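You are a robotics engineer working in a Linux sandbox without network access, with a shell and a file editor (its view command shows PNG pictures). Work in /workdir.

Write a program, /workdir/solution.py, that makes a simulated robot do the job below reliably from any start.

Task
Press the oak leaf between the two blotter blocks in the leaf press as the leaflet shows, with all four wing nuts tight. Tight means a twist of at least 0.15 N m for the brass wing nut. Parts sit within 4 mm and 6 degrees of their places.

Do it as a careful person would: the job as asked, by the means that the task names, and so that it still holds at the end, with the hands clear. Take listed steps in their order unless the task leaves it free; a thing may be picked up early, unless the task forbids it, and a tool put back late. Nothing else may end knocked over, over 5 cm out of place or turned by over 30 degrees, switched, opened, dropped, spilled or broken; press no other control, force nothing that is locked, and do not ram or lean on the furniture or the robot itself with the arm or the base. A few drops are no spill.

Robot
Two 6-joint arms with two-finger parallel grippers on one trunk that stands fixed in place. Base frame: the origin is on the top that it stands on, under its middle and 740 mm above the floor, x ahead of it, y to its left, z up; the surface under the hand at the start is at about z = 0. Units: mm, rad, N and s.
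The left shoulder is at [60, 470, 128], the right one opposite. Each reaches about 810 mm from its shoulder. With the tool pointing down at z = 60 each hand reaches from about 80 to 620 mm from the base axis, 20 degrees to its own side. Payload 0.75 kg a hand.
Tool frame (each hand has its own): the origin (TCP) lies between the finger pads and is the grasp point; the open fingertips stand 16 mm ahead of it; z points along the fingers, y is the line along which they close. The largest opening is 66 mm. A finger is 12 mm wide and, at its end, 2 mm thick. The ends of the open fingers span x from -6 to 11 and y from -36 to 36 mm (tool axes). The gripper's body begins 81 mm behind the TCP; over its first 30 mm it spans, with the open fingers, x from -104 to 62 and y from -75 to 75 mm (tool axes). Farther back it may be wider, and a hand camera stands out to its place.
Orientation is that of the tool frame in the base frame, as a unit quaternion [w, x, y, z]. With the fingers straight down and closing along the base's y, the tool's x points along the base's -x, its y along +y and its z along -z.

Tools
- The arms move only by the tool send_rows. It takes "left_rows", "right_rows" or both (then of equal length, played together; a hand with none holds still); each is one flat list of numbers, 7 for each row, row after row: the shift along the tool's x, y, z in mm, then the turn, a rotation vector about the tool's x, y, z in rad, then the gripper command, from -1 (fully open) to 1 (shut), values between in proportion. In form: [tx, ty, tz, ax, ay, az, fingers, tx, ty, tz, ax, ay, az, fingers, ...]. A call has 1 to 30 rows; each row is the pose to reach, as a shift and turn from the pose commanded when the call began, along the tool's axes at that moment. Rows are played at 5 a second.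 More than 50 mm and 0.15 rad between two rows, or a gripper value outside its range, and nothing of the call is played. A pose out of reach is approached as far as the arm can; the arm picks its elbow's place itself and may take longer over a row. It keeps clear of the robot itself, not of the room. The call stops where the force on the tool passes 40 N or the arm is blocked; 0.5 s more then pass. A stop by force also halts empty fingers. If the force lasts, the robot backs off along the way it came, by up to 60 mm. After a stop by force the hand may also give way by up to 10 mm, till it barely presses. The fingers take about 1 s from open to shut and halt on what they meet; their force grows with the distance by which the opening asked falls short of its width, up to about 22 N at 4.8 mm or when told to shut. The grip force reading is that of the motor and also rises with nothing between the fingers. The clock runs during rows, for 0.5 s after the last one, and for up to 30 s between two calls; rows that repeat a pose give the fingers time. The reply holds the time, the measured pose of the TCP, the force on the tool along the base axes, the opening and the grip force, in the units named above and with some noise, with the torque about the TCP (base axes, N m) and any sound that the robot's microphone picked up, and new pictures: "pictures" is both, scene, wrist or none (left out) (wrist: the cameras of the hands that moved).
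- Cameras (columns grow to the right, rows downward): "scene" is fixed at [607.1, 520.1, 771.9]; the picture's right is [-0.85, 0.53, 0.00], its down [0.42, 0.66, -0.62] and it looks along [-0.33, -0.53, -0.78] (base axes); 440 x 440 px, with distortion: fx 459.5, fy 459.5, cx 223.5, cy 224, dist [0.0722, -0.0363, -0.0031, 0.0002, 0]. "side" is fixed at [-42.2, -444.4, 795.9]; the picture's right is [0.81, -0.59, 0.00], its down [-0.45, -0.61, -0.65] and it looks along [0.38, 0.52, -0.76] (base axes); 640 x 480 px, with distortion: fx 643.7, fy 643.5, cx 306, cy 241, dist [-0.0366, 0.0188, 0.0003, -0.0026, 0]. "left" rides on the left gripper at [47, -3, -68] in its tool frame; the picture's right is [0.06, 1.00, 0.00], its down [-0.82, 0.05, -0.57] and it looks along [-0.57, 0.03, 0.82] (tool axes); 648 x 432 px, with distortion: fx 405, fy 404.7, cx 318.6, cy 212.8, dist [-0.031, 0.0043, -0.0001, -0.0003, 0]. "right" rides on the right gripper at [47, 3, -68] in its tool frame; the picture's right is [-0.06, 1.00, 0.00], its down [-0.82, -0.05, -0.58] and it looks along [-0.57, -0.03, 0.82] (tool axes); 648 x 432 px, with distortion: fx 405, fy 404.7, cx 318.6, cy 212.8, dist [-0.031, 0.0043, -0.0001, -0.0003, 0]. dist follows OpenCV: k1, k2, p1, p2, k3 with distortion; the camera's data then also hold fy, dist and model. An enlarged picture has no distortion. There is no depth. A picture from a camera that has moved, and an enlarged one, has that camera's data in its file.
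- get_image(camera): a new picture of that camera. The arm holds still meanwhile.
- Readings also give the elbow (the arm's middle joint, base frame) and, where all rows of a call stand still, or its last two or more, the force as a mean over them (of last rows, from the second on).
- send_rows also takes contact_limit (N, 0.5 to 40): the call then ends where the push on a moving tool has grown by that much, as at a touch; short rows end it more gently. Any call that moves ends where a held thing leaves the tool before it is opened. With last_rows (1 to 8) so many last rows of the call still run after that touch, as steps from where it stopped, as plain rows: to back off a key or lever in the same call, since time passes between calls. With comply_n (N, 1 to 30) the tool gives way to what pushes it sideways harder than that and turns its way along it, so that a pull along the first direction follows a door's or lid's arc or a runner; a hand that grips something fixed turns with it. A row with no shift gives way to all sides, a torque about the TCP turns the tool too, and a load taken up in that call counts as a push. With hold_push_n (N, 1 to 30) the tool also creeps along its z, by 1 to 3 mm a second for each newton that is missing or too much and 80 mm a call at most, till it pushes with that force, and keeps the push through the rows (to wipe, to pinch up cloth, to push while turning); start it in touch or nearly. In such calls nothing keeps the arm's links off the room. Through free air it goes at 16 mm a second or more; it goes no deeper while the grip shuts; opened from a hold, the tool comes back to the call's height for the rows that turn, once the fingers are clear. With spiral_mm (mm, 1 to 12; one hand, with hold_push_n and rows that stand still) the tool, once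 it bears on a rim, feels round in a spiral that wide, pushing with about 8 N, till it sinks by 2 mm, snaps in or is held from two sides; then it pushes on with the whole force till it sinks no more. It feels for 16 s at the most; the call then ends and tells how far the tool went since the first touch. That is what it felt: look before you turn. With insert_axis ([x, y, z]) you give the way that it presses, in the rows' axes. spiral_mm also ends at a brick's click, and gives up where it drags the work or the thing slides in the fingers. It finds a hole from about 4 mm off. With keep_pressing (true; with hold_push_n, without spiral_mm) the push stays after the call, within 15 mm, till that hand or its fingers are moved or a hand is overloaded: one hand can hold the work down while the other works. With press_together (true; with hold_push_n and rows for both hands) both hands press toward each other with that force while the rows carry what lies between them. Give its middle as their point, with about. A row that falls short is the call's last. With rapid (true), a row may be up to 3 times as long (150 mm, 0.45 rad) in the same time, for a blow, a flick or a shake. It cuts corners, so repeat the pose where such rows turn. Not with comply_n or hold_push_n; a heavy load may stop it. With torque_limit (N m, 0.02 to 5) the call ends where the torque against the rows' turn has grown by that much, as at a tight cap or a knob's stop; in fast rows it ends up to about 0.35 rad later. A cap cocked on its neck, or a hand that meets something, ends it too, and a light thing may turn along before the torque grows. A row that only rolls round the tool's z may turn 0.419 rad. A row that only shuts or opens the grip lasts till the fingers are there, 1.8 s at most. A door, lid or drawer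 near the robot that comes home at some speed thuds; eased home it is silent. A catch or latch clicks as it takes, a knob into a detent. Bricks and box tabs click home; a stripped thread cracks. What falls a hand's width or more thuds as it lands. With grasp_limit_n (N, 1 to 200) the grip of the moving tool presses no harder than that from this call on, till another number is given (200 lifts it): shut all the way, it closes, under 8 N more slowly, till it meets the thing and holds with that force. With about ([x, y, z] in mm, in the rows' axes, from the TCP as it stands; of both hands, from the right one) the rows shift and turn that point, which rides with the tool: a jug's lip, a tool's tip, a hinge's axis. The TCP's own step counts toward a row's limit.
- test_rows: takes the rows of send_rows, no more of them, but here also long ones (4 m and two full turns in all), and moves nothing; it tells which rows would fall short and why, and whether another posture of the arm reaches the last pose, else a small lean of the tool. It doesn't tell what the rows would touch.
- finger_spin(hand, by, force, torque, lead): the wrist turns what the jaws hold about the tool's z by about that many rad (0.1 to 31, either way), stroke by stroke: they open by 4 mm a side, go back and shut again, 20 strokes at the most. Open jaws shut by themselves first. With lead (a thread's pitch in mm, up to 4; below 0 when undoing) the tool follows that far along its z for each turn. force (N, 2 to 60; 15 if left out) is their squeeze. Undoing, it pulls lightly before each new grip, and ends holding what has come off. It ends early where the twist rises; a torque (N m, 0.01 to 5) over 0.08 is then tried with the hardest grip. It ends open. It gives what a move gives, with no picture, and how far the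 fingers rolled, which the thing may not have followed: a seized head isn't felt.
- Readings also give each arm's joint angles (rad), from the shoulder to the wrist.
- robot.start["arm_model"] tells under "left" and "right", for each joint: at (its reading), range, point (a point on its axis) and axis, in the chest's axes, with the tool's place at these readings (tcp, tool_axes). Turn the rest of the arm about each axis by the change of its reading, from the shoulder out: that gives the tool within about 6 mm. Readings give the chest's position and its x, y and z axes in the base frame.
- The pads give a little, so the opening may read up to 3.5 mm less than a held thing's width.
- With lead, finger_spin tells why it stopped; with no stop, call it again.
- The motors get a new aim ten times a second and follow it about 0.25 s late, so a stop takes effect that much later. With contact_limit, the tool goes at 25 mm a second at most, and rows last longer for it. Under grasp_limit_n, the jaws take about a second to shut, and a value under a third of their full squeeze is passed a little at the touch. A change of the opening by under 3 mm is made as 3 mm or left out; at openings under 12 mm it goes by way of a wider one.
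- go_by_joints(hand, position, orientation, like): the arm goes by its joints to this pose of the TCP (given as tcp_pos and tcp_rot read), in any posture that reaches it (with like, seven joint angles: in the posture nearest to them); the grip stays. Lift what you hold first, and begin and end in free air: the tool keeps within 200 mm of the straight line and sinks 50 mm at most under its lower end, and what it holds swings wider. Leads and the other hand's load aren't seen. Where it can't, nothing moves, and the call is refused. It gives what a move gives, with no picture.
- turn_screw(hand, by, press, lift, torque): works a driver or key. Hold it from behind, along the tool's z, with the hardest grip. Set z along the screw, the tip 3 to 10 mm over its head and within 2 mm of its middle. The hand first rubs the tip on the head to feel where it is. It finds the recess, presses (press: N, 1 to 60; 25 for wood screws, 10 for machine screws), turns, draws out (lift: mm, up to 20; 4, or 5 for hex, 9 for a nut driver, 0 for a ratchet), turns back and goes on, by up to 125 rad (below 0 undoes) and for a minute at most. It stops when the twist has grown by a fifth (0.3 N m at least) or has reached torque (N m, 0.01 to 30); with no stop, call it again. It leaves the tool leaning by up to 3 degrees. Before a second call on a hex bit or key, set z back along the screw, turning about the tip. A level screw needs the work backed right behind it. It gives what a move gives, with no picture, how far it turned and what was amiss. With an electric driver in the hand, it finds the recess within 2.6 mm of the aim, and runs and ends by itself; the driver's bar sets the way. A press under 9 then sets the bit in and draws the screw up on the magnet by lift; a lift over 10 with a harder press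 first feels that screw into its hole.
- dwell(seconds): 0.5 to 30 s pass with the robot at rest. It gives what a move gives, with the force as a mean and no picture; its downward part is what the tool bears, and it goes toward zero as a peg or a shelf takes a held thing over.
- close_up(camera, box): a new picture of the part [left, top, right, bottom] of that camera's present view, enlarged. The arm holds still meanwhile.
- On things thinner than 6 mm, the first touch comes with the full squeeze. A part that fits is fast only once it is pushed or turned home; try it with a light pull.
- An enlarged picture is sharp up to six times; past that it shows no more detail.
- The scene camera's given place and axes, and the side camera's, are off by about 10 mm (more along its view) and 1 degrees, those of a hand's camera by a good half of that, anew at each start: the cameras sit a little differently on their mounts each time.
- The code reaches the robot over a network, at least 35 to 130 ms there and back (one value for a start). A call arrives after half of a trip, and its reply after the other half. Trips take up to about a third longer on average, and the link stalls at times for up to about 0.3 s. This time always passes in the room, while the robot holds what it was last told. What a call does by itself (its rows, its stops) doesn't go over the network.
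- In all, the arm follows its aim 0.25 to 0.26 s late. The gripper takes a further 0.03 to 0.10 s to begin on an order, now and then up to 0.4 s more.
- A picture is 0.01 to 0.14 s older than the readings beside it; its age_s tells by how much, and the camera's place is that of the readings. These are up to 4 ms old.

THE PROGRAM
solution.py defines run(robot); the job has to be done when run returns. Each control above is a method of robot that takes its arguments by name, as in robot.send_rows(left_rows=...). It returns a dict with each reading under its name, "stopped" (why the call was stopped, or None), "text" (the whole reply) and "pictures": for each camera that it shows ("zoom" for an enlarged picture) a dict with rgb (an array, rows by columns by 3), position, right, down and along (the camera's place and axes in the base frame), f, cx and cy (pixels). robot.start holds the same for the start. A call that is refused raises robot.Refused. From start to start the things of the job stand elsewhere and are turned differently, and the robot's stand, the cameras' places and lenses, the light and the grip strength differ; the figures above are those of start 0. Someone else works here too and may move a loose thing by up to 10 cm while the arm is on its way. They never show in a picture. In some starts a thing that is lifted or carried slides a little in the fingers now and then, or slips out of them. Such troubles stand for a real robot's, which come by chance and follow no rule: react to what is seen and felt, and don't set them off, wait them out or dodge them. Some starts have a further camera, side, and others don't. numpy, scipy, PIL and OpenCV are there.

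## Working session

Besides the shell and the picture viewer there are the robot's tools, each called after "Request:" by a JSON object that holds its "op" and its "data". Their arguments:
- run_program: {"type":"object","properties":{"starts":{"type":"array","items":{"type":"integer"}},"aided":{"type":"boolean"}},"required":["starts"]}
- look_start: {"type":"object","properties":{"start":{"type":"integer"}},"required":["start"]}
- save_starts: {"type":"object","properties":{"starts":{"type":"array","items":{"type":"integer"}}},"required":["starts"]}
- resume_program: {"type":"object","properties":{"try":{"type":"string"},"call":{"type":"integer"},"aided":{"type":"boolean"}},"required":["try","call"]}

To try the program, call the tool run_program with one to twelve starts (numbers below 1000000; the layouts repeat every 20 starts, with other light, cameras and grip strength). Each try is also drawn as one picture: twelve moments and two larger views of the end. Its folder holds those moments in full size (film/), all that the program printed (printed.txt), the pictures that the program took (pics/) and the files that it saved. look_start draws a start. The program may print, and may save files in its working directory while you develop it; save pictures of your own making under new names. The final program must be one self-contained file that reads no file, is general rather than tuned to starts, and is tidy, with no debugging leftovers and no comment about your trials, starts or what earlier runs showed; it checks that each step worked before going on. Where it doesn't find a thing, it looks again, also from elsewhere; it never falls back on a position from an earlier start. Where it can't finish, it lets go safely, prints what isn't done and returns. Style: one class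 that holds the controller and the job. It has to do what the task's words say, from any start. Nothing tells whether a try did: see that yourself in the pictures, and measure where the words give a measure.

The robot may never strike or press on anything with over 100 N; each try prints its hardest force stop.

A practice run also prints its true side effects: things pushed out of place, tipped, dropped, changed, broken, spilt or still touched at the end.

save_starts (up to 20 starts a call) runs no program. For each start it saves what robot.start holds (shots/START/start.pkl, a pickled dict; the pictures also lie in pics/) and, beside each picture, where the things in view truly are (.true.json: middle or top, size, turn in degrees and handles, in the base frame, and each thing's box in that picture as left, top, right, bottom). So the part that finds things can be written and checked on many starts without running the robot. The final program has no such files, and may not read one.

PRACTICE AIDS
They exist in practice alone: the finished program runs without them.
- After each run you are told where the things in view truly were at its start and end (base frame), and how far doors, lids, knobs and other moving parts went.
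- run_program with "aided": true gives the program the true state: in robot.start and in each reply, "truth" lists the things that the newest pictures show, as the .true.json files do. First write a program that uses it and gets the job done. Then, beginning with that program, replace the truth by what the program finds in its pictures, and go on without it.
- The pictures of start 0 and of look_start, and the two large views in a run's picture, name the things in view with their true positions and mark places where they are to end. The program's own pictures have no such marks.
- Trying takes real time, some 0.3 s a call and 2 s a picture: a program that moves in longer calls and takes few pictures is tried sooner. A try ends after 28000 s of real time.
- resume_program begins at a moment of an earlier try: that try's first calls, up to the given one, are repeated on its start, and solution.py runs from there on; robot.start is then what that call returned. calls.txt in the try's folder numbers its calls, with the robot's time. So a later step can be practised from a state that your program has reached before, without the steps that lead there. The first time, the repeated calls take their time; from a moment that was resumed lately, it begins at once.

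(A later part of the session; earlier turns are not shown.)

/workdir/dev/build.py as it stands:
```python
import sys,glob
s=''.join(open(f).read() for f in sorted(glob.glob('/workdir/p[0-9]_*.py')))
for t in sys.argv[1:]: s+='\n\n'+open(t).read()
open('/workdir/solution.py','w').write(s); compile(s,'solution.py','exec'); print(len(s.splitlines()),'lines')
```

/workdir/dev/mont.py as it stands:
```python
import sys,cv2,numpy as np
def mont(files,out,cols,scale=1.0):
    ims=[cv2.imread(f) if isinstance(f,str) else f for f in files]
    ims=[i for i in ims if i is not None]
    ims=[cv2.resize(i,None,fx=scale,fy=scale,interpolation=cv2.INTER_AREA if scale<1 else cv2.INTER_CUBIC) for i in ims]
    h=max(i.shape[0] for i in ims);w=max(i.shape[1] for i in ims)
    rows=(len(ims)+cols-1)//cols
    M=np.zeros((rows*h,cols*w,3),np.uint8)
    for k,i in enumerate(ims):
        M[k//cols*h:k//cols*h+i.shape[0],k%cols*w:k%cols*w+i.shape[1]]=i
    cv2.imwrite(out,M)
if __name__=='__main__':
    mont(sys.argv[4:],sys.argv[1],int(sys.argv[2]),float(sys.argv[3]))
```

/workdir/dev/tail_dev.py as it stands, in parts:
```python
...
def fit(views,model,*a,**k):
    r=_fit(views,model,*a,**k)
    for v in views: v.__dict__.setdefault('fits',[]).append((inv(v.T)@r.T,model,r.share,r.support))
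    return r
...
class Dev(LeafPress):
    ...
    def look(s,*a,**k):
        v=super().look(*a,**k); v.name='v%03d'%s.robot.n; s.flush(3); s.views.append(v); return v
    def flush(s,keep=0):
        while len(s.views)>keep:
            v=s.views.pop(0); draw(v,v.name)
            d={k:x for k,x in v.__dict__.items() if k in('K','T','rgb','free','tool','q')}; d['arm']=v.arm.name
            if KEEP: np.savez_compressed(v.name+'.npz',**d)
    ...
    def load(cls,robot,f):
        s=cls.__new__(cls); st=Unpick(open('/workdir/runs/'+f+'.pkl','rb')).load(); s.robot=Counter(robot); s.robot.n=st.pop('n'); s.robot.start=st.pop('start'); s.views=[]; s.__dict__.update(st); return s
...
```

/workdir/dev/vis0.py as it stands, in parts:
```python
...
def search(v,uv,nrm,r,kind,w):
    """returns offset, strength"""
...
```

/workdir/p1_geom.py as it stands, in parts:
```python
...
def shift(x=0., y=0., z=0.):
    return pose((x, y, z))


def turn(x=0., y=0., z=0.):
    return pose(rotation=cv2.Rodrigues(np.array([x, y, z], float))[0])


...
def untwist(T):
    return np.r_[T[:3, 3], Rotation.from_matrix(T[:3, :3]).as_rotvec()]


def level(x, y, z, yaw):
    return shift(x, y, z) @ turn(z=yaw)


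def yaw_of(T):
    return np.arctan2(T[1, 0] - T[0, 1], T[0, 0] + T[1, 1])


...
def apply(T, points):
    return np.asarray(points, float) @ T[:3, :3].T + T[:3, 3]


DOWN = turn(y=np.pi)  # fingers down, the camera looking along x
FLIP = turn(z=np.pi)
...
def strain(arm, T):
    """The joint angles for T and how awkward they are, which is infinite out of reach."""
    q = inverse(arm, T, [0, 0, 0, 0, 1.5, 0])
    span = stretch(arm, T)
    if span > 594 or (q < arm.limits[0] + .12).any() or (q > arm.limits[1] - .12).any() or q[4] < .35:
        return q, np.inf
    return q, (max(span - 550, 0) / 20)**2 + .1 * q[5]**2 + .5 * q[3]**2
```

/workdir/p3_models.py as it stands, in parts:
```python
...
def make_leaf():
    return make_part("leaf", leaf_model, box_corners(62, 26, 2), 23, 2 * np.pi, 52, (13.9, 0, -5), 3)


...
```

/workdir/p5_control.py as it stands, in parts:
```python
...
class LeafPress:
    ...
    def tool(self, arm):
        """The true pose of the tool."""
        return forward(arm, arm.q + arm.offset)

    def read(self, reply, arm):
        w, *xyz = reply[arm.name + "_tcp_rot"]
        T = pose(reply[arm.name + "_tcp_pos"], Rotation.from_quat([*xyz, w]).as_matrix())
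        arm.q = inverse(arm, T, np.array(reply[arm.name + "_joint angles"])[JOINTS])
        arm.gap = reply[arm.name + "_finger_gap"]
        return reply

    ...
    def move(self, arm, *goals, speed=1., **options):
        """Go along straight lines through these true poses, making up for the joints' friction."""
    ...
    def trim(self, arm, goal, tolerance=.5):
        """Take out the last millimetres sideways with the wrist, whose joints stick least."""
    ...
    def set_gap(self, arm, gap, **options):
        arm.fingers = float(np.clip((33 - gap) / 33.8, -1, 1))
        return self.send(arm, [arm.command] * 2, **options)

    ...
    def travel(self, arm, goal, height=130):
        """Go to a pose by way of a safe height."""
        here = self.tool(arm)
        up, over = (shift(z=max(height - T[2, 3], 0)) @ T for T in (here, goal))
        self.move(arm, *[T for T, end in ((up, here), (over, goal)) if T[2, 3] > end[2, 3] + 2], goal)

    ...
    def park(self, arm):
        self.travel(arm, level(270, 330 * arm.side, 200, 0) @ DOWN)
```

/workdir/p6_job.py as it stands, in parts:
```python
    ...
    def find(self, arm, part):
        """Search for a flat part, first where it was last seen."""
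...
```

View /tmp/m.jpg

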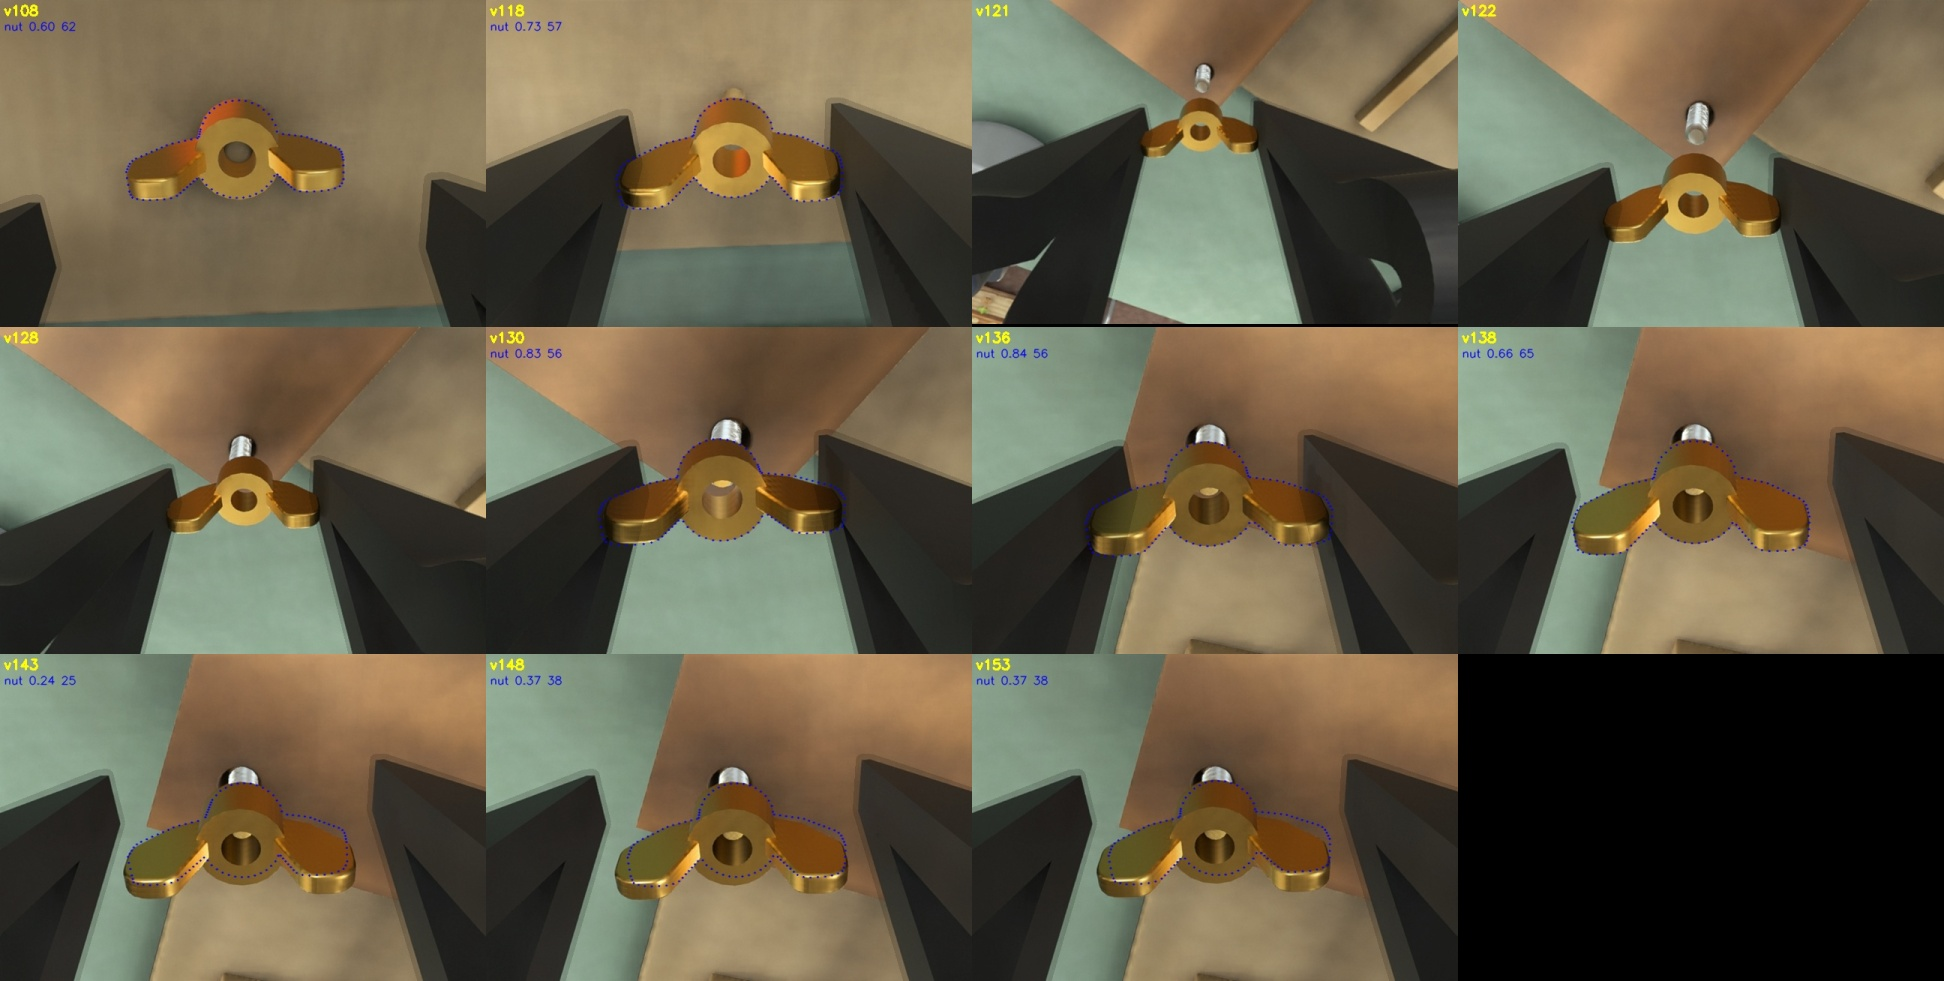

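```bash
cd /workdir/runs/017_start7; python3 - <<'E'
import re
t=open('texts.txt').read()
for b in t.split('## ')[1:]:
    L=b.splitlines()
    if 'send_rows' not in L[0]: continue
    g=lambda k:(re.search(k+r': (.*)',b) or [0,''])[1]
    print(L[0][:44],g('time'),g('right_tcp_pos'),g('right_force'),g('right_finger_gap'),g('right_finger_force'),g('right_joint angles'),[l for l in L[1:] if not l.startswith(('time','left','right'))])
E
```

```text
101 send_rows {} [7]  227.5 [264.9, -50.7, 86.0] [0.3, 1.1, 1.8] 30.4 33.3 [1.131, 0.456, 0.0, 1.405, -0.037, 1.314, 1.281] []
102 send_rows {} [2]  228.9 [264.0, -51.0, 85.2] [-6.4, -10.6, -1.9] 65.5 0.0 [1.131, 0.457, 0.0, 1.405, -0.035, 1.316, 1.281] []
103 send_rows {} [4]  230.4 [265.1, -51.1, 144.1] [1.3, 2.6, -5.1] 65.5 0.1 [1.131, 0.417, 0.0, 1.269, -0.033, 1.496, 1.279] []
104 send_rows {} [11]  233.4 [265.8, -46.9, 251.2] [4.6, 6.4, -1.5] 65.5 0.1 [0.89, 0.326, 0.0, 1.154, 0.562, 1.613, 1.745] []
106 send_rows {} [15]  237.5 [399.7, -211.8, 70.7] [0.5, 0.3, 4.0] 65.5 0.0 [0.67, 0.342, 0.0, 1.642, -0.047, 1.182, 0.749] []
107 send_rows {} [2]  238.9 [399.8, -211.7, 68.3] [1.4, 2.3, 3.7] 51.5 0.0 [0.67, 0.344, 0.0, 1.648, -0.047, 1.175, 0.749] []
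109 send_rows {} [2]  240.4 [398.5, -212.1, 43.3] [0.7, 1.3, 3.6] 51.5 0.0 [0.668, 0.379, 0.0, 1.686, -0.042, 1.103, 0.737] []
110 send_rows {} [3]  241.7 [398.0, -212.1, 30.5] [0.7, 0.7, 3.6] 51.5 0.1 [0.668, 0.398, 0.0, 1.702, -0.042, 1.068, 0.737] []
111 send_rows {} [4]  243.1 [398.1, -213.2, 30.7] [-3.6, -3.7, -1.2] 51.5 0.1 [0.668, 0.398, 0.0, 1.702, -0.049, 1.072, 0.747] []
112 send_rows {} [4]  244.6 [399.7, -212.7, 31.3] [-4.4, -2.4, -2.2] 51.5 0.0 [0.67, 0.398, 0.0, 1.698, -0.054, 1.07, 0.749] []
113 send_rows {} [4]  246.0 [399.4, -212.2, 31.6] [1.3, 0.6, -0.6] 51.5 0.1 [0.67, 0.398, 0.0, 1.698, -0.051, 1.07, 0.749] []
114 send_rows {} [4]  247.5 [398.5, -213.5, 31.7] [0.8, 0.7, -0.3] 51.5 0.2 [0.67, 0.398, 0.0, 1.698, -0.052, 1.077, 0.749] []
115 send_rows {} [4]  248.9 [399.6, -213.1, 31.7] [-2.9, -2.3, -1.6] 51.5 0.1 [0.67, 0.398, 0.0, 1.698, -0.056, 1.072, 0.754] []
116 send_rows {'grasp_limit_n': 15} [2]  250.9 [400.0, -212.7, 31.6] [0.6, 0.5, 0.6] 35.1 16.0 [0.67, 0.398, 0.0, 1.698, -0.056, 1.068, 0.754] []
117 send_rows {} [3]  252.2 [400.9, -212.3, 46.3] [2.1, 2.1, -7.0] 35.1 16.1 [0.67, 0.379, 0.0, 1.674, -0.054, 1.115, 0.752] []
119 send_rows {} [30]  259.1 [280.3, -144.3, 140.6] [6.6, 8.3, 0.0] 35.1 15.6 [1.0, 0.154, 0.0, 1.67, -0.049, 1.328, -0.913] []
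120 send_rows {} [25]  264.8 [169.8, -82.6, 115.4] [1.3, 0.2, 3.8] 35.1 16.2 [1.316, 0.195, 0.0, 1.7, -0.045, 1.239, -2.407] []
123 send_rows {} [4]  266.7 [169.9, -82.3, 96.1] [0.3, 1.3, 3.9] 35.1 16.1 [1.316, 0.216, 0.0, 1.738, -0.045, 1.176, -2.405] []
124 send_rows {} [4]  268.1 [170.5, -82.9, 96.1] [-1.0, -3.1, -1.8] 35.1 16.3 [1.316, 0.218, 0.0, 1.738, -0.052, 1.178, -2.396] []
125 send_rows {} [4]  269.6 [170.7, -81.6, 96.1] [0.1, 4.2, 0.6] 35.1 15.7 [1.316, 0.218, 0.0, 1.738, -0.051, 1.173, -2.402] []
126 send_rows {} [4]  271.0 [171.8, -82.1, 96.3] [0.5, -0.1, -1.1] 35.1 16.0 [1.316, 0.218, 0.0, 1.738, -0.058, 1.175, -2.396] []
127 send_rows {} [4]  272.5 [171.3, -82.5, 96.1] [-0.4, -4.9, -2.8] 35.1 16.2 [1.316, 0.216, 0.0, 1.738, -0.056, 1.176, -2.402] []
129 send_rows {} [3]  274.2 [171.5, -82.3, 86.6] [0.4, 1.2, 4.8] 32.8 15.7 [1.314, 0.232, 0.0, 1.751, -0.051, 1.15, -2.396] []
131 send_rows {} [3]  275.8 [169.6, -80.4, 86.1] [0.3, 3.7, 3.0] 32.2 15.4 [1.316, 0.232, 0.0, 1.751, -0.044, 1.143, -1.41] []
132 send_rows {} [3]  277.0 [171.1, -80.9, 86.2] [0.6, 2.3, 2.3] 32.2 14.3 [1.312, 0.232, 0.0, 1.752, -0.045, 1.143, -0.412] []
133 send_rows {} [3]  278.2 [174.1, -81.6, 86.0] [1.7, 5.5, 3.5] 32.2 14.5 [1.307, 0.232, 0.0, 1.752, -0.049, 1.141, 0.592] []
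134 send_rows {} [3]  279.4 [175.6, -84.2, 84.8] [0.9, -4.7, 1.7] 32.2 14.4 [1.302, 0.232, 0.0, 1.756, -0.049, 1.147, 1.592] []
135 send_rows {} [3]  280.7 [174.0, -85.1, 84.7] [1.5, 0.7, 7.2] 32.0 14.4 [1.306, 0.232, 0.0, 1.756, -0.049, 1.152, 2.587] []
137 send_rows {} [2]  283.0 [174.0, -85.0, 84.7] [0.6, 1.8, -0.6] 48.1 0.1 [1.306, 0.232, 0.0, 1.758, -0.049, 1.152, 2.592] []
139 send_rows {} [8]  285.6 [171.4, -83.3, 84.5] [0.3, -1.0, 1.6] 48.1 0.1 [1.311, 0.232, 0.0, 1.758, -0.044, 1.147, -0.539] []
140 send_rows {} [2]  287.4 [172.5, -83.6, 84.4] [-0.6, -4.6, 1.0] 32.6 12.4 [1.307, 0.232, 0.0, 1.758, -0.045, 1.147, -0.546] []
141 send_rows {} [8]  289.6 [172.1, -83.6, 83.8] [1.0, 1.5, 3.2] 32.2 16.2 [1.309, 0.234, 0.0, 1.758, -0.047, 1.147, 2.588] []
142 send_rows {} [2]  291.3 [172.1, -83.6, 83.7] [0.4, 1.7, 0.1] 47.3 0.1 [1.309, 0.234, 0.0, 1.758, -0.047, 1.147, 2.599] []
144 send_rows {} [8]  293.8 [171.2, -83.8, 83.4] [0.5, 0.8, 0.6] 47.3 0.0 [1.311, 0.234, 0.0, 1.759, -0.044, 1.147, -0.534] []
145 send_rows {} [2]  295.7 [172.1, -83.9, 83.3] [-0.9, -4.1, -0.5] 32.2 12.7 [1.309, 0.234, 0.0, 1.759, -0.047, 1.145, -0.543] []
146 send_rows {} [8]  298.1 [172.2, -84.4, 83.0] [2.3, 3.6, 1.6] 32.2 12.6 [1.309, 0.234, 0.0, 1.759, -0.045, 1.145, 2.592] []
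147 send_rows {} [2]  299.3 [171.3, -84.1, 83.1] [0.7, 3.9, 2.0] 47.3 0.1 [1.311, 0.234, 0.0, 1.761, -0.047, 1.145, 2.601] []
149 send_rows {} [8]  302.0 [170.8, -84.0, 82.8] [-1.6, -7.2, -1.7] 47.3 0.0 [1.311, 0.234, 0.0, 1.761, -0.045, 1.145, -0.545] []
150 send_rows {} [2]  304.0 [172.2, -84.0, 83.0] [-1.3, -8.1, -0.7] 32.2 12.0 [1.311, 0.236, 0.0, 1.759, -0.049, 1.145, -0.543] []
151 send_rows {} [8]  306.2 [172.3, -84.7, 82.6] [0.1, -1.3, -0.9] 32.2 12.6 [1.309, 0.236, 0.0, 1.761, -0.047, 1.145, 2.594] []
152 send_rows {} [2]  307.5 [171.9, -84.5, 82.6] [0.2, -1.6, -1.3] 47.3 0.1 [1.309, 0.236, 0.0, 1.759, -0.047, 1.145, 2.601] []
```

```bash
cd /workdir
cat > dev/tail_a.py <<'E'
def nutfit(views,T,yaws=(0,)):
    return max((fit(views,nut_model,T@level(x,y,0,a),[3,3,.3,.01,.01,.3],(40,24,16,10,6,4,3)) for x in(-2,2) for y in(-2,2) for a in yaws),key=lambda f:f.share)
def run(robot):
    J=Dev.load(robot,'013_start7/cal'); J.stack=[]
    try:
        arm=J.right
        nut=level(400.2,-212,19,np.radians(88.4))
        G=lambda x,d: nut@turn(z=np.pi/2)@shift(z=5.5)@DOWN@shift(-x,0,d-16)
        if strain(arm,G(0,0)@FLIP)[1]<strain(arm,G(0,0))[1]: nut=nut@FLIP
        J.travel(arm,shift(z=25)@G(0,0)); J.set_gap(arm,46)
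        for x,d in ((2,1),(2,4),(2,7),(2,10),(2,13),(2,15),(0,4),(-2,4),(-4,4),(-6,4),(5,4),(8,4),(10,4)):
            J.move(arm,shift(z=8)@G(x,d),speed=.5); J.move(arm,G(x,d),speed=.3); J.trim(arm,G(x,d),.8)
            J.set_gap(arm,-1,grasp_limit_n=12); p=apply(inv(J.tool(arm))@nut,[0,0,5.5])
            v=J.look(arm,nut[:3,3],25); f=fit([v],nut_model,nut,[2,2,1,.1,.1,.2],(24,16,10,6,4,3))
            print('nut x,depth',np.r_[p[0],16-p[2]],'gap',arm.gap,round(f.share,2),untwist(inv(nut)@f.T)*[1,1,1,57,57,57]); J.set_gap(arm,46)
        J.park(arm)
        arm=J.left; part=make_leaf(); J.find(arm,part)
        def see(s):
            f=fit([J.look(arm)],leaf_model,part.T,[5,5,.05,.0005,.0005,.08],(24,16,10,6,4,3)); print('  ',s,round(f.share,2),untwist(inv(part.T)@f.T)[[0,1,5]]*[1,1,57],arm.gap); return level(*f.T[:2,3],23.5,yaw_of(f.T))
        part.T[2,3]=23.5
        for gx,x,d in ((13.9,0,6),(13.9,3.5,6),(13.9,0,10),(9,0,6),(19,0,6),(0,0,6),(-12.6,0,6)):
            def G(): return min((part.T@shift(gx,0,-1)@turn(z=a)@DOWN@shift(-x,0,d-16) for a in(0,np.pi)),key=lambda T:strain(arm,T)[1])
            J.move(arm,shift(z=35)@G()); part.T=see('hover')
            J.move(arm,shift(z=10)@G()); J.move(arm,G(),speed=.3); J.trim(arm,G(),1)
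            print('leaf',gx,x,d,apply(inv(J.tool(arm))@part.T,[gx,0,-1])); part.T=see('before')
            J.set_gap(arm,-1,grasp_limit_n=3); part.T=see('shut'); J.set_gap(arm,66); part.T=see('open')
    finally: J.flush()
E
python3 dev/build.py dev/tail_dev.py dev/tail_a.py
```

```text
830 lines
```

Request:
{"op": "resume_program", "data": {"try": "013_start7", "call": 31}}

```text
start 7: the program ran to its end; ended at 260 s after 145 calls; force stops 0; side effects: none; picture: runs/018_start7/film.png
truly, at the start (base frame, mm): leaf press base middle [262.0, -49.0, 40.0], turned 174.0 degrees; blotter block middle [216.0, 228.0, 26.0], turned -92.0 degrees; blotter block middle [396.0, 223.0, 26.0], turned -92.0 degrees; orange oak leaf middle [306.0, 231.0, 22.0], turned -92.0 degrees; press top plate middle [221.0, -247.0, 43.0], turned -92.0 degrees; brass wing nut middle [313.0, -204.0, 16.0], turned -17.0 degrees; brass wing nut middle [398.0, -212.0, 20.0], turned -92.0 degrees; brass wing nut middle [325.0, -290.0, 20.0], turned -92.0 degrees; brass wing nut middle [392.0, -304.0, 16.0], turned 84.0 degrees; press parts board middle [304.0, -10.0, 11.0], turned -92.0 degrees; leaf press leaflet middle [571.0, -54.0, 133.0], turned -90.0 degrees
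truly, at the end (base frame, mm): leaf press base middle [262.0, -49.0, 40.0], turned 174.0 degrees; blotter block middle [216.0, 228.0, 26.0], turned -92.0 degrees; blotter block middle [396.0, 223.0, 26.0], turned -92.0 degrees; orange oak leaf middle [310.0, 230.0, 22.0], turned -90.0 degrees; press top plate middle [221.0, -247.0, 43.0], turned -92.0 degrees; brass wing nut middle [313.0, -204.0, 16.0], turned -17.0 degrees; brass wing nut middle [398.0, -213.0, 20.0], turned -89.0 degrees; brass wing nut middle [325.0, -290.0, 20.0], turned -92.0 degrees; brass wing nut middle [392.0, -304.0, 16.0], turned 84.0 degrees; striped runner middle [341.0, 479.0, 15.0], its own corners [[341.0, 455.0, 1.0], [194.0, 528.0, 25.0], [211.0, 397.0, 1.0], [498.0, 447.0, 1.0]], 25% lying open; press parts board middle [304.0, -10.0, 11.0], turned -92.0 degrees; leaf press leaflet middle [571.0, -54.0, 133.0], turned -90.0 degrees
nut x,depth [1.02 3.9 ] gap 35.5 0.7 [-0.04 -1.24  1.26  1.87  0.73  0.65]
nut x,depth [2.28 4.41] gap 35.5 0.69 [ 0.23 -1.21  1.27  1.86  0.66  0.65]
nut x,depth [1.86 7.65] gap 35.5 0.69 [ 0.13 -1.27  1.28  1.93  0.64  0.58]
nut x,depth [ 1.33 10.65] gap 35.5 0.65 [ 0.63 -1.05  1.1   1.62  0.63  0.26]
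nut x,depth [ 1.55 14.33] gap 33.3 0.73 [ 0.23 -1.64  1.89  1.95  0.33  0.4 ]
nut x,depth [ 1.47 16.01] gap 33.1 0.69 [-0.15 -1.11  0.93  1.34 -0.66 -0.28]
nut x,depth [0.44 4.93] gap 35.5 0.74 [-0.04 -1.14  0.98  1.89 -0.12  0.03]
nut x,depth [-2.23  4.68] gap 35.5 0.66 [ 0.15 -1.24  1.17  1.81  0.55  0.29]
nut x,depth [-4.13  5.18] gap 34.4 0.67 [ 0.1  -1.27  1.12  1.84  0.6   0.19]
nut x,depth [-7.94  5.39] gap 6.8 0.33 [ 0.53  0.09  0.    0.33 -1.11  3.63]
nut x,depth [5.61 6.39] gap 35.3 0.69 [ 0.35 -1.12  1.55  1.85  0.62  2.77]
nut x,depth [7.52 7.24] gap 35.5 0.74 [ 0.15 -1.2   1.63  1.76  0.78  2.71]
nut x,depth [9.98 7.22] gap 35.5 0.71 [ 0.32 -1.41  1.93  1.69  0.29  2.43]
   hover 0.77 [-1.49  0.46 -0.27] 66.1
leaf 13.9 0 6 [ 0.05  0.68 10.57]
   before 0.61 [ 0.13 -0.16 -0.03] 66.1
   shut 0.55 [-0.21 -0.06  0.11] 51.7
   open 0.58 [-0.03  0.16  0.23] 65.5
   hover 0.7 [ 0.17  0.07 -0.18] 65.5
leaf 13.9 3.5 6 [ 3.38 -0.8  10.8 ]
   before 0.6 [-0.25 -0.08 -0.04] 65.5
   shut 0.65 [-0.26  0.41  0.62] 51.7
   open 0.65 [ 0.32  0.17 -0.14] 65.7
   hover 0.78 [-0.01  0.    0.03] 65.7
leaf 13.9 0 10 [-0.58  0.75  7.78]
   before 0.59 [-0.13 -0.   -0.  ] 65.7
   shut 0.59 [0.18 0.23 0.  ] 51.7
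   open 0.66 [-0.08  0.03 -0.01] 65.7
   hover 0.77 [ 0.41  0.38 -0.05] 65.7
leaf 9 0 6 [-0.19  0.26 12.18]
   before 0.68 [-0.26 -0.47  0.09] 65.7
   shut 0.59 [0.11 1.01 0.96] 51.1
   open 0.65 [ 0.14  0.12 -0.08] 65.2
   hover 0.79 [-0.04  0.3  -0.2 ] 65.2
leaf 19 0 6 [ 0.62 -0.56 12.  ]
   before 0.57 [-0.18 -0.19  0.22] 65.2
   shut 0.6 [-0.04  0.68  0.29] 51.7
   open 0.58 [ 0.02 -0.04 -0.01] 65.5
   hover 0.79 [-0.21 -0.18  0.04] 65.5
leaf 0 0 6 [-0.16  0.58 11.57]
   before 0.62 [-0.06  0.19  0.03] 65.5
   shut 0.62 [ 0.65  0.53 -0.09] 47.5
   open 0.56 [ 0.07 -0.14 -0.03] 65.5
   hover 0.75 [-0.49  0.03 -0.01] 65.5
leaf -12.6 0 6 [-0.58  0.8  11.87]
   before 0.61 [ 0.28 -0.17  0.09] 65.5
   shut 0.55 [-0.16  0.44  0.2 ] 42.5
   open 0.7 [-0.07  0.03 -0.02] 65.5
```

```bash
cd /workdir
python3 dev/mont.py /tmp/m.jpg 5 .6 $(for i in $(seq 0 19); do echo shots/$i/pics/000_right.png; done); python3 - <<'E'
import json
for i in range(20):
    t=json.load(open(f'/workdir/shots/{i}/pics/000_scene.true.json'))['things']
    print(i,[(n['tilt'],n['foot_top_z'],n['centre'][2]) for n in t if 'nut' in n['name'] and n['tilt']>5])
E
```

```text
0 []
1 []
2 [(90, [9.0, 23.0], 16.0), (90, [9.0, 23.0], 16.0)]
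3 [(90, [9.0, 23.0], 16.0)]
4 []
5 [(90, [9.0, 23.0], 16.0)]
6 [(115, [4.0, 26.0], 15.0), (90, [9.0, 23.0], 16.0), (90, [8.0, 24.0], 16.0)]
7 [(106, [4.0, 28.0], 16.0), (90, [8.0, 24.0], 16.0)]
8 [(90, [9.0, 23.0], 16.0)]
9 [(90, [9.0, 23.0], 16.0)]
10 []
11 [(90, [9.0, 23.0], 16.0)]
12 [(90, [9.0, 23.0], 16.0)]
13 [(91, [8.0, 25.0], 16.0)]
14 [(91, [8.0, 24.0], 16.0), (90, [9.0, 23.0], 16.0)]
15 [(90, [8.0, 24.0], 16.0)]
16 [(90, [9.0, 23.0], 16.0)]
17 []
18 []
19 [(90, [9.0, 23.0], 16.0), (90, [9.0, 23.0], 16.0)]
```

View /tmp/m.jpg

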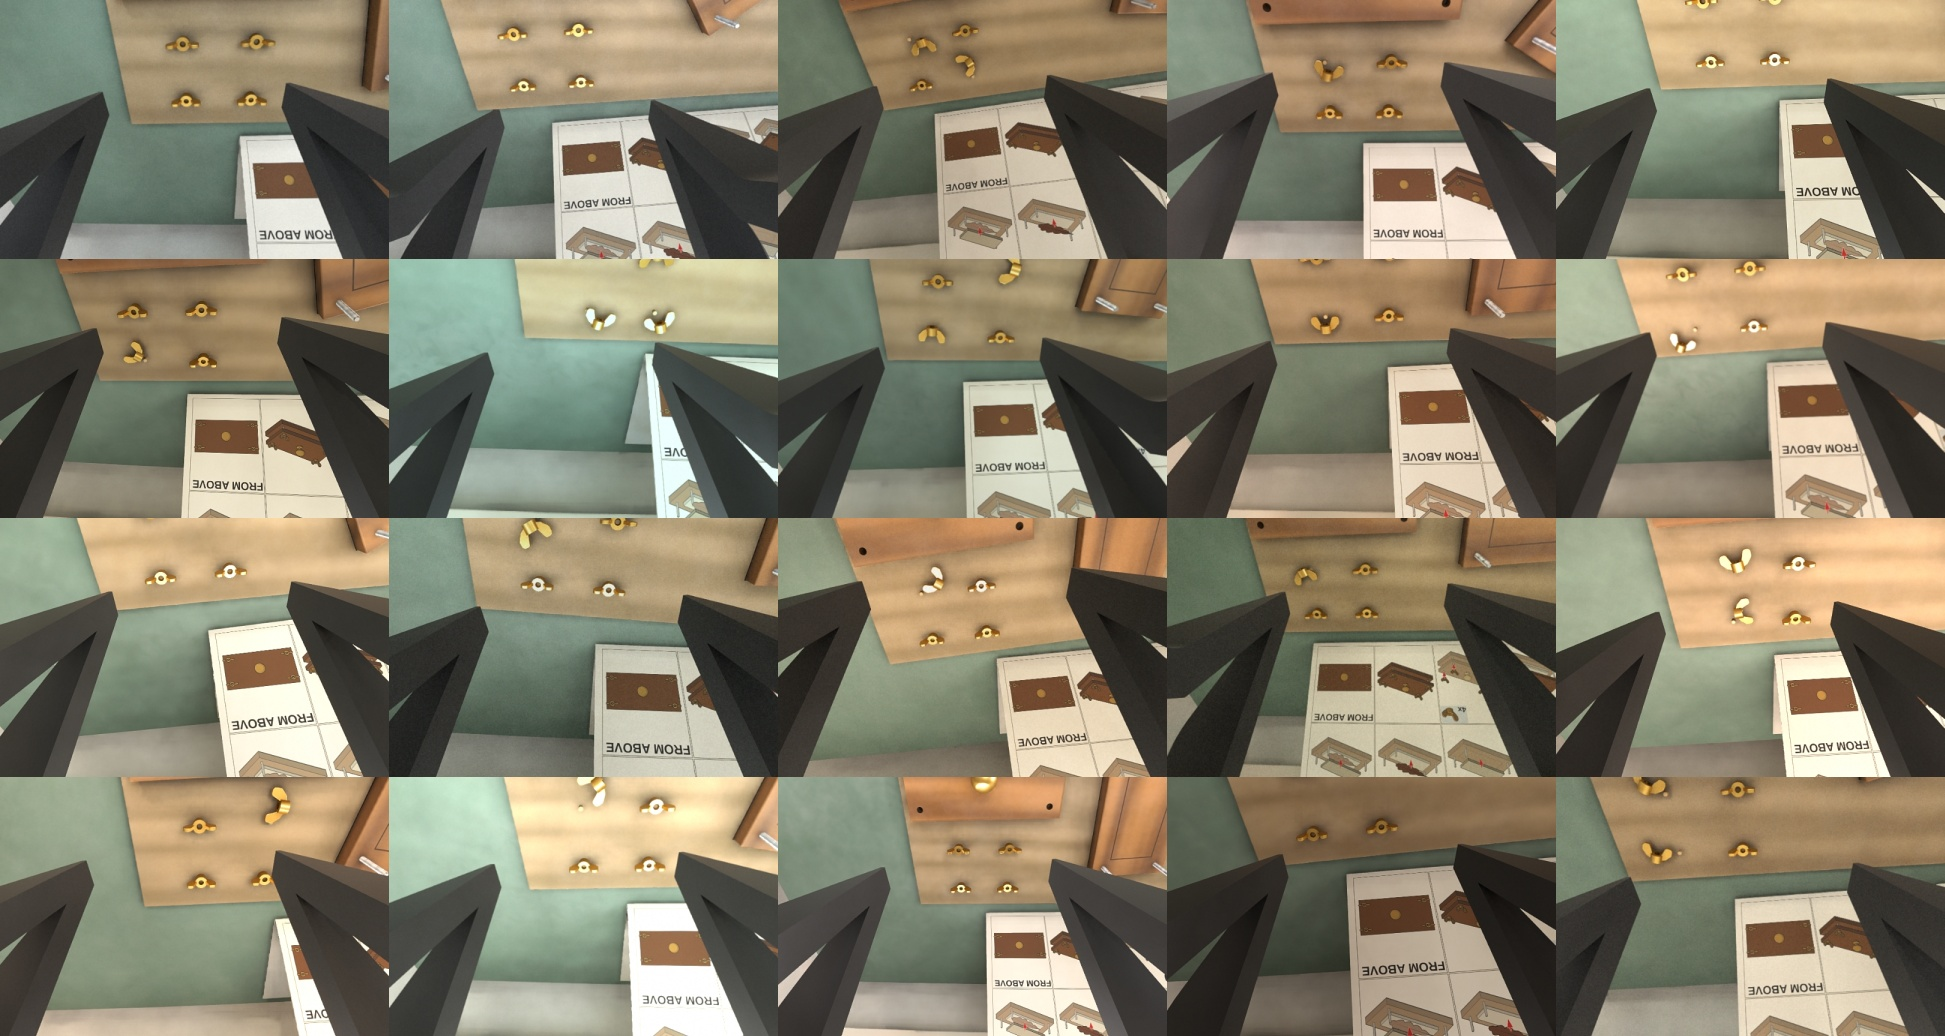

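```bash
cd /workdir; python3 - <<'E'
import json,numpy as np
for i in range(20):
    t=json.load(open(f'/workdir/shots/{i}/pics/000_scene.true.json'))['things']
    g=lambda k:[n for n in t if k in n['name']]
    L=g('leaflet'); B=g('board')[0]
    if not L: print(i,'-'); continue
    L=L[0]; a=np.radians(L['yaw']+90); n=np.array([np.cos(a),np.sin(a)]); foot=np.array(L['centre'][:2])-n*L['size'][1]/2
    nuts=np.array([k['centre'][:2] for k in g('nut')]); 
    print(i,'board',B['centre'][:2],B['yaw'],'leaflet',L['centre'][:2],L['yaw'],L['size'],'foot',foot.round(),'nut gap',round(((foot-nuts)@n).min()),'far nut x',nuts[:,0].max(),'blot',max(k['centre'][0] for k in g('blotter')) if g('blotter') else 0, [k['name'] for k in t if not any(s in k['name'] for s in('leaf','nut','board','blotter','plate'))])
E
```

```text
0 board [360.0, 45.0] -91.0 leaflet [618.0, 46.0] -90.0 [420.0, 193.0, 265.0] foot [522.  46.] nut gap 64 far nut x 458.0 blot 448.0 []
1 board [309.0, 77.0] -91.0 leaflet [575.0, 35.0] -90.0 [420.0, 193.0, 265.0] foot [478.  35.] nut gap 74 far nut x 405.0 blot 397.0 ['striped runner']
2 board [311.0, 20.0] -90.0 leaflet [569.0, -44.0] -89.0 [420.0, 193.0, 265.0] foot [473. -46.] nut gap 63 far nut x 413.0 blot 395.0 ['striped runner']
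3 board [355.0, 85.0] -90.0 leaflet [619.0, 59.0] -91.0 [420.0, 193.0, 265.0] foot [523.  61.] nut gap 63 far nut x 455.0 blot 440.0 []
4 board [305.0, -15.0] -90.0 leaflet [561.0, 4.0] -89.0 [420.0, 193.0, 265.0] foot [465.   2.] nut gap 63 far nut x 405.0 blot 390.0 []
5 board [354.0, 40.0] -89.0 leaflet [620.0, 26.0] -89.0 [420.0, 193.0, 265.0] foot [524.  24.] nut gap 70 far nut x 457.0 blot 435.0 []
6 board [305.0, -15.0] -90.0 leaflet [564.0, -5.0] -91.0 [420.0, 193.0, 265.0] foot [468.  -3.] nut gap 48 far nut x 416.0 blot 390.0 []
7 board [304.0, -10.0] -92.0 leaflet [571.0, -54.0] -90.0 [420.0, 193.0, 265.0] foot [474. -54.] nut gap 76 far nut x 398.0 blot 396.0 []
8 board [302.0, 82.0] -92.0 leaflet [575.0, 85.0] -90.0 [420.0, 193.0, 265.0] foot [478.  85.] nut gap 78 far nut x 400.0 blot 397.0 []
9 board [305.0, 85.0] -90.0 leaflet [566.0, 109.0] -91.0 [420.0, 193.0, 265.0] foot [470. 111.] nut gap 41 far nut x 423.0 blot 390.0 []
10 board [304.0, 11.0] -92.0 leaflet [575.0, -15.0] -90.0 [420.0, 193.0, 265.0] foot [478. -15.] nut gap 84 far nut x 395.0 blot 398.0 []
11 board [306.0, -11.0] -93.0 leaflet [575.0, -15.0] -90.0 [420.0, 193.0, 265.0] foot [478. -15.] nut gap 80 far nut x 398.0 blot 402.0 []
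12 board [356.0, -59.0] -90.0 leaflet [619.0, -40.0] -92.0 [420.0, 193.0, 265.0] foot [523. -37.] nut gap 53 far nut x 459.0 blot 439.0 ['striped runner']
13 board [359.0, 27.0] -91.0 leaflet [619.0, -64.0] -90.0 [420.0, 193.0, 265.0] foot [522. -64.] nut gap 66 far nut x 457.0 blot 447.0 []
14 board [358.0, 47.0] -90.0 leaflet [623.0, 29.0] -91.0 [420.0, 193.0, 265.0] foot [527.  31.] nut gap 65 far nut x 458.0 blot 443.0 []
15 board [355.0, 62.0] -90.0 leaflet [620.0, 100.0] -89.0 [420.0, 193.0, 265.0] foot [524.  98.] nut gap 74 far nut x 454.0 blot 441.0 []
16 board [356.0, 44.0] -89.0 leaflet [625.0, 35.0] -90.0 [420.0, 193.0, 265.0] foot [528.  35.] nut gap 70 far nut x 459.0 blot 437.0 []
17 board [353.0, 35.0] -90.0 leaflet [612.0, 10.0] -89.0 [420.0, 193.0, 265.0] foot [516.   8.] nut gap 65 far nut x 455.0 blot 437.0 []
18 board [310.0, 21.0] -89.0 leaflet [575.0, -15.0] -90.0 [420.0, 193.0, 265.0] foot [478. -15.] nut gap 64 far nut x 415.0 blot 390.0 ['striped runner']
19 board [302.0, 47.0] -91.0 leaflet [575.0, 35.0] -90.0 [420.0, 193.0, 265.0] foot [478.  35.] nut gap 82 far nut x 397.0 blot 392.0 []
```

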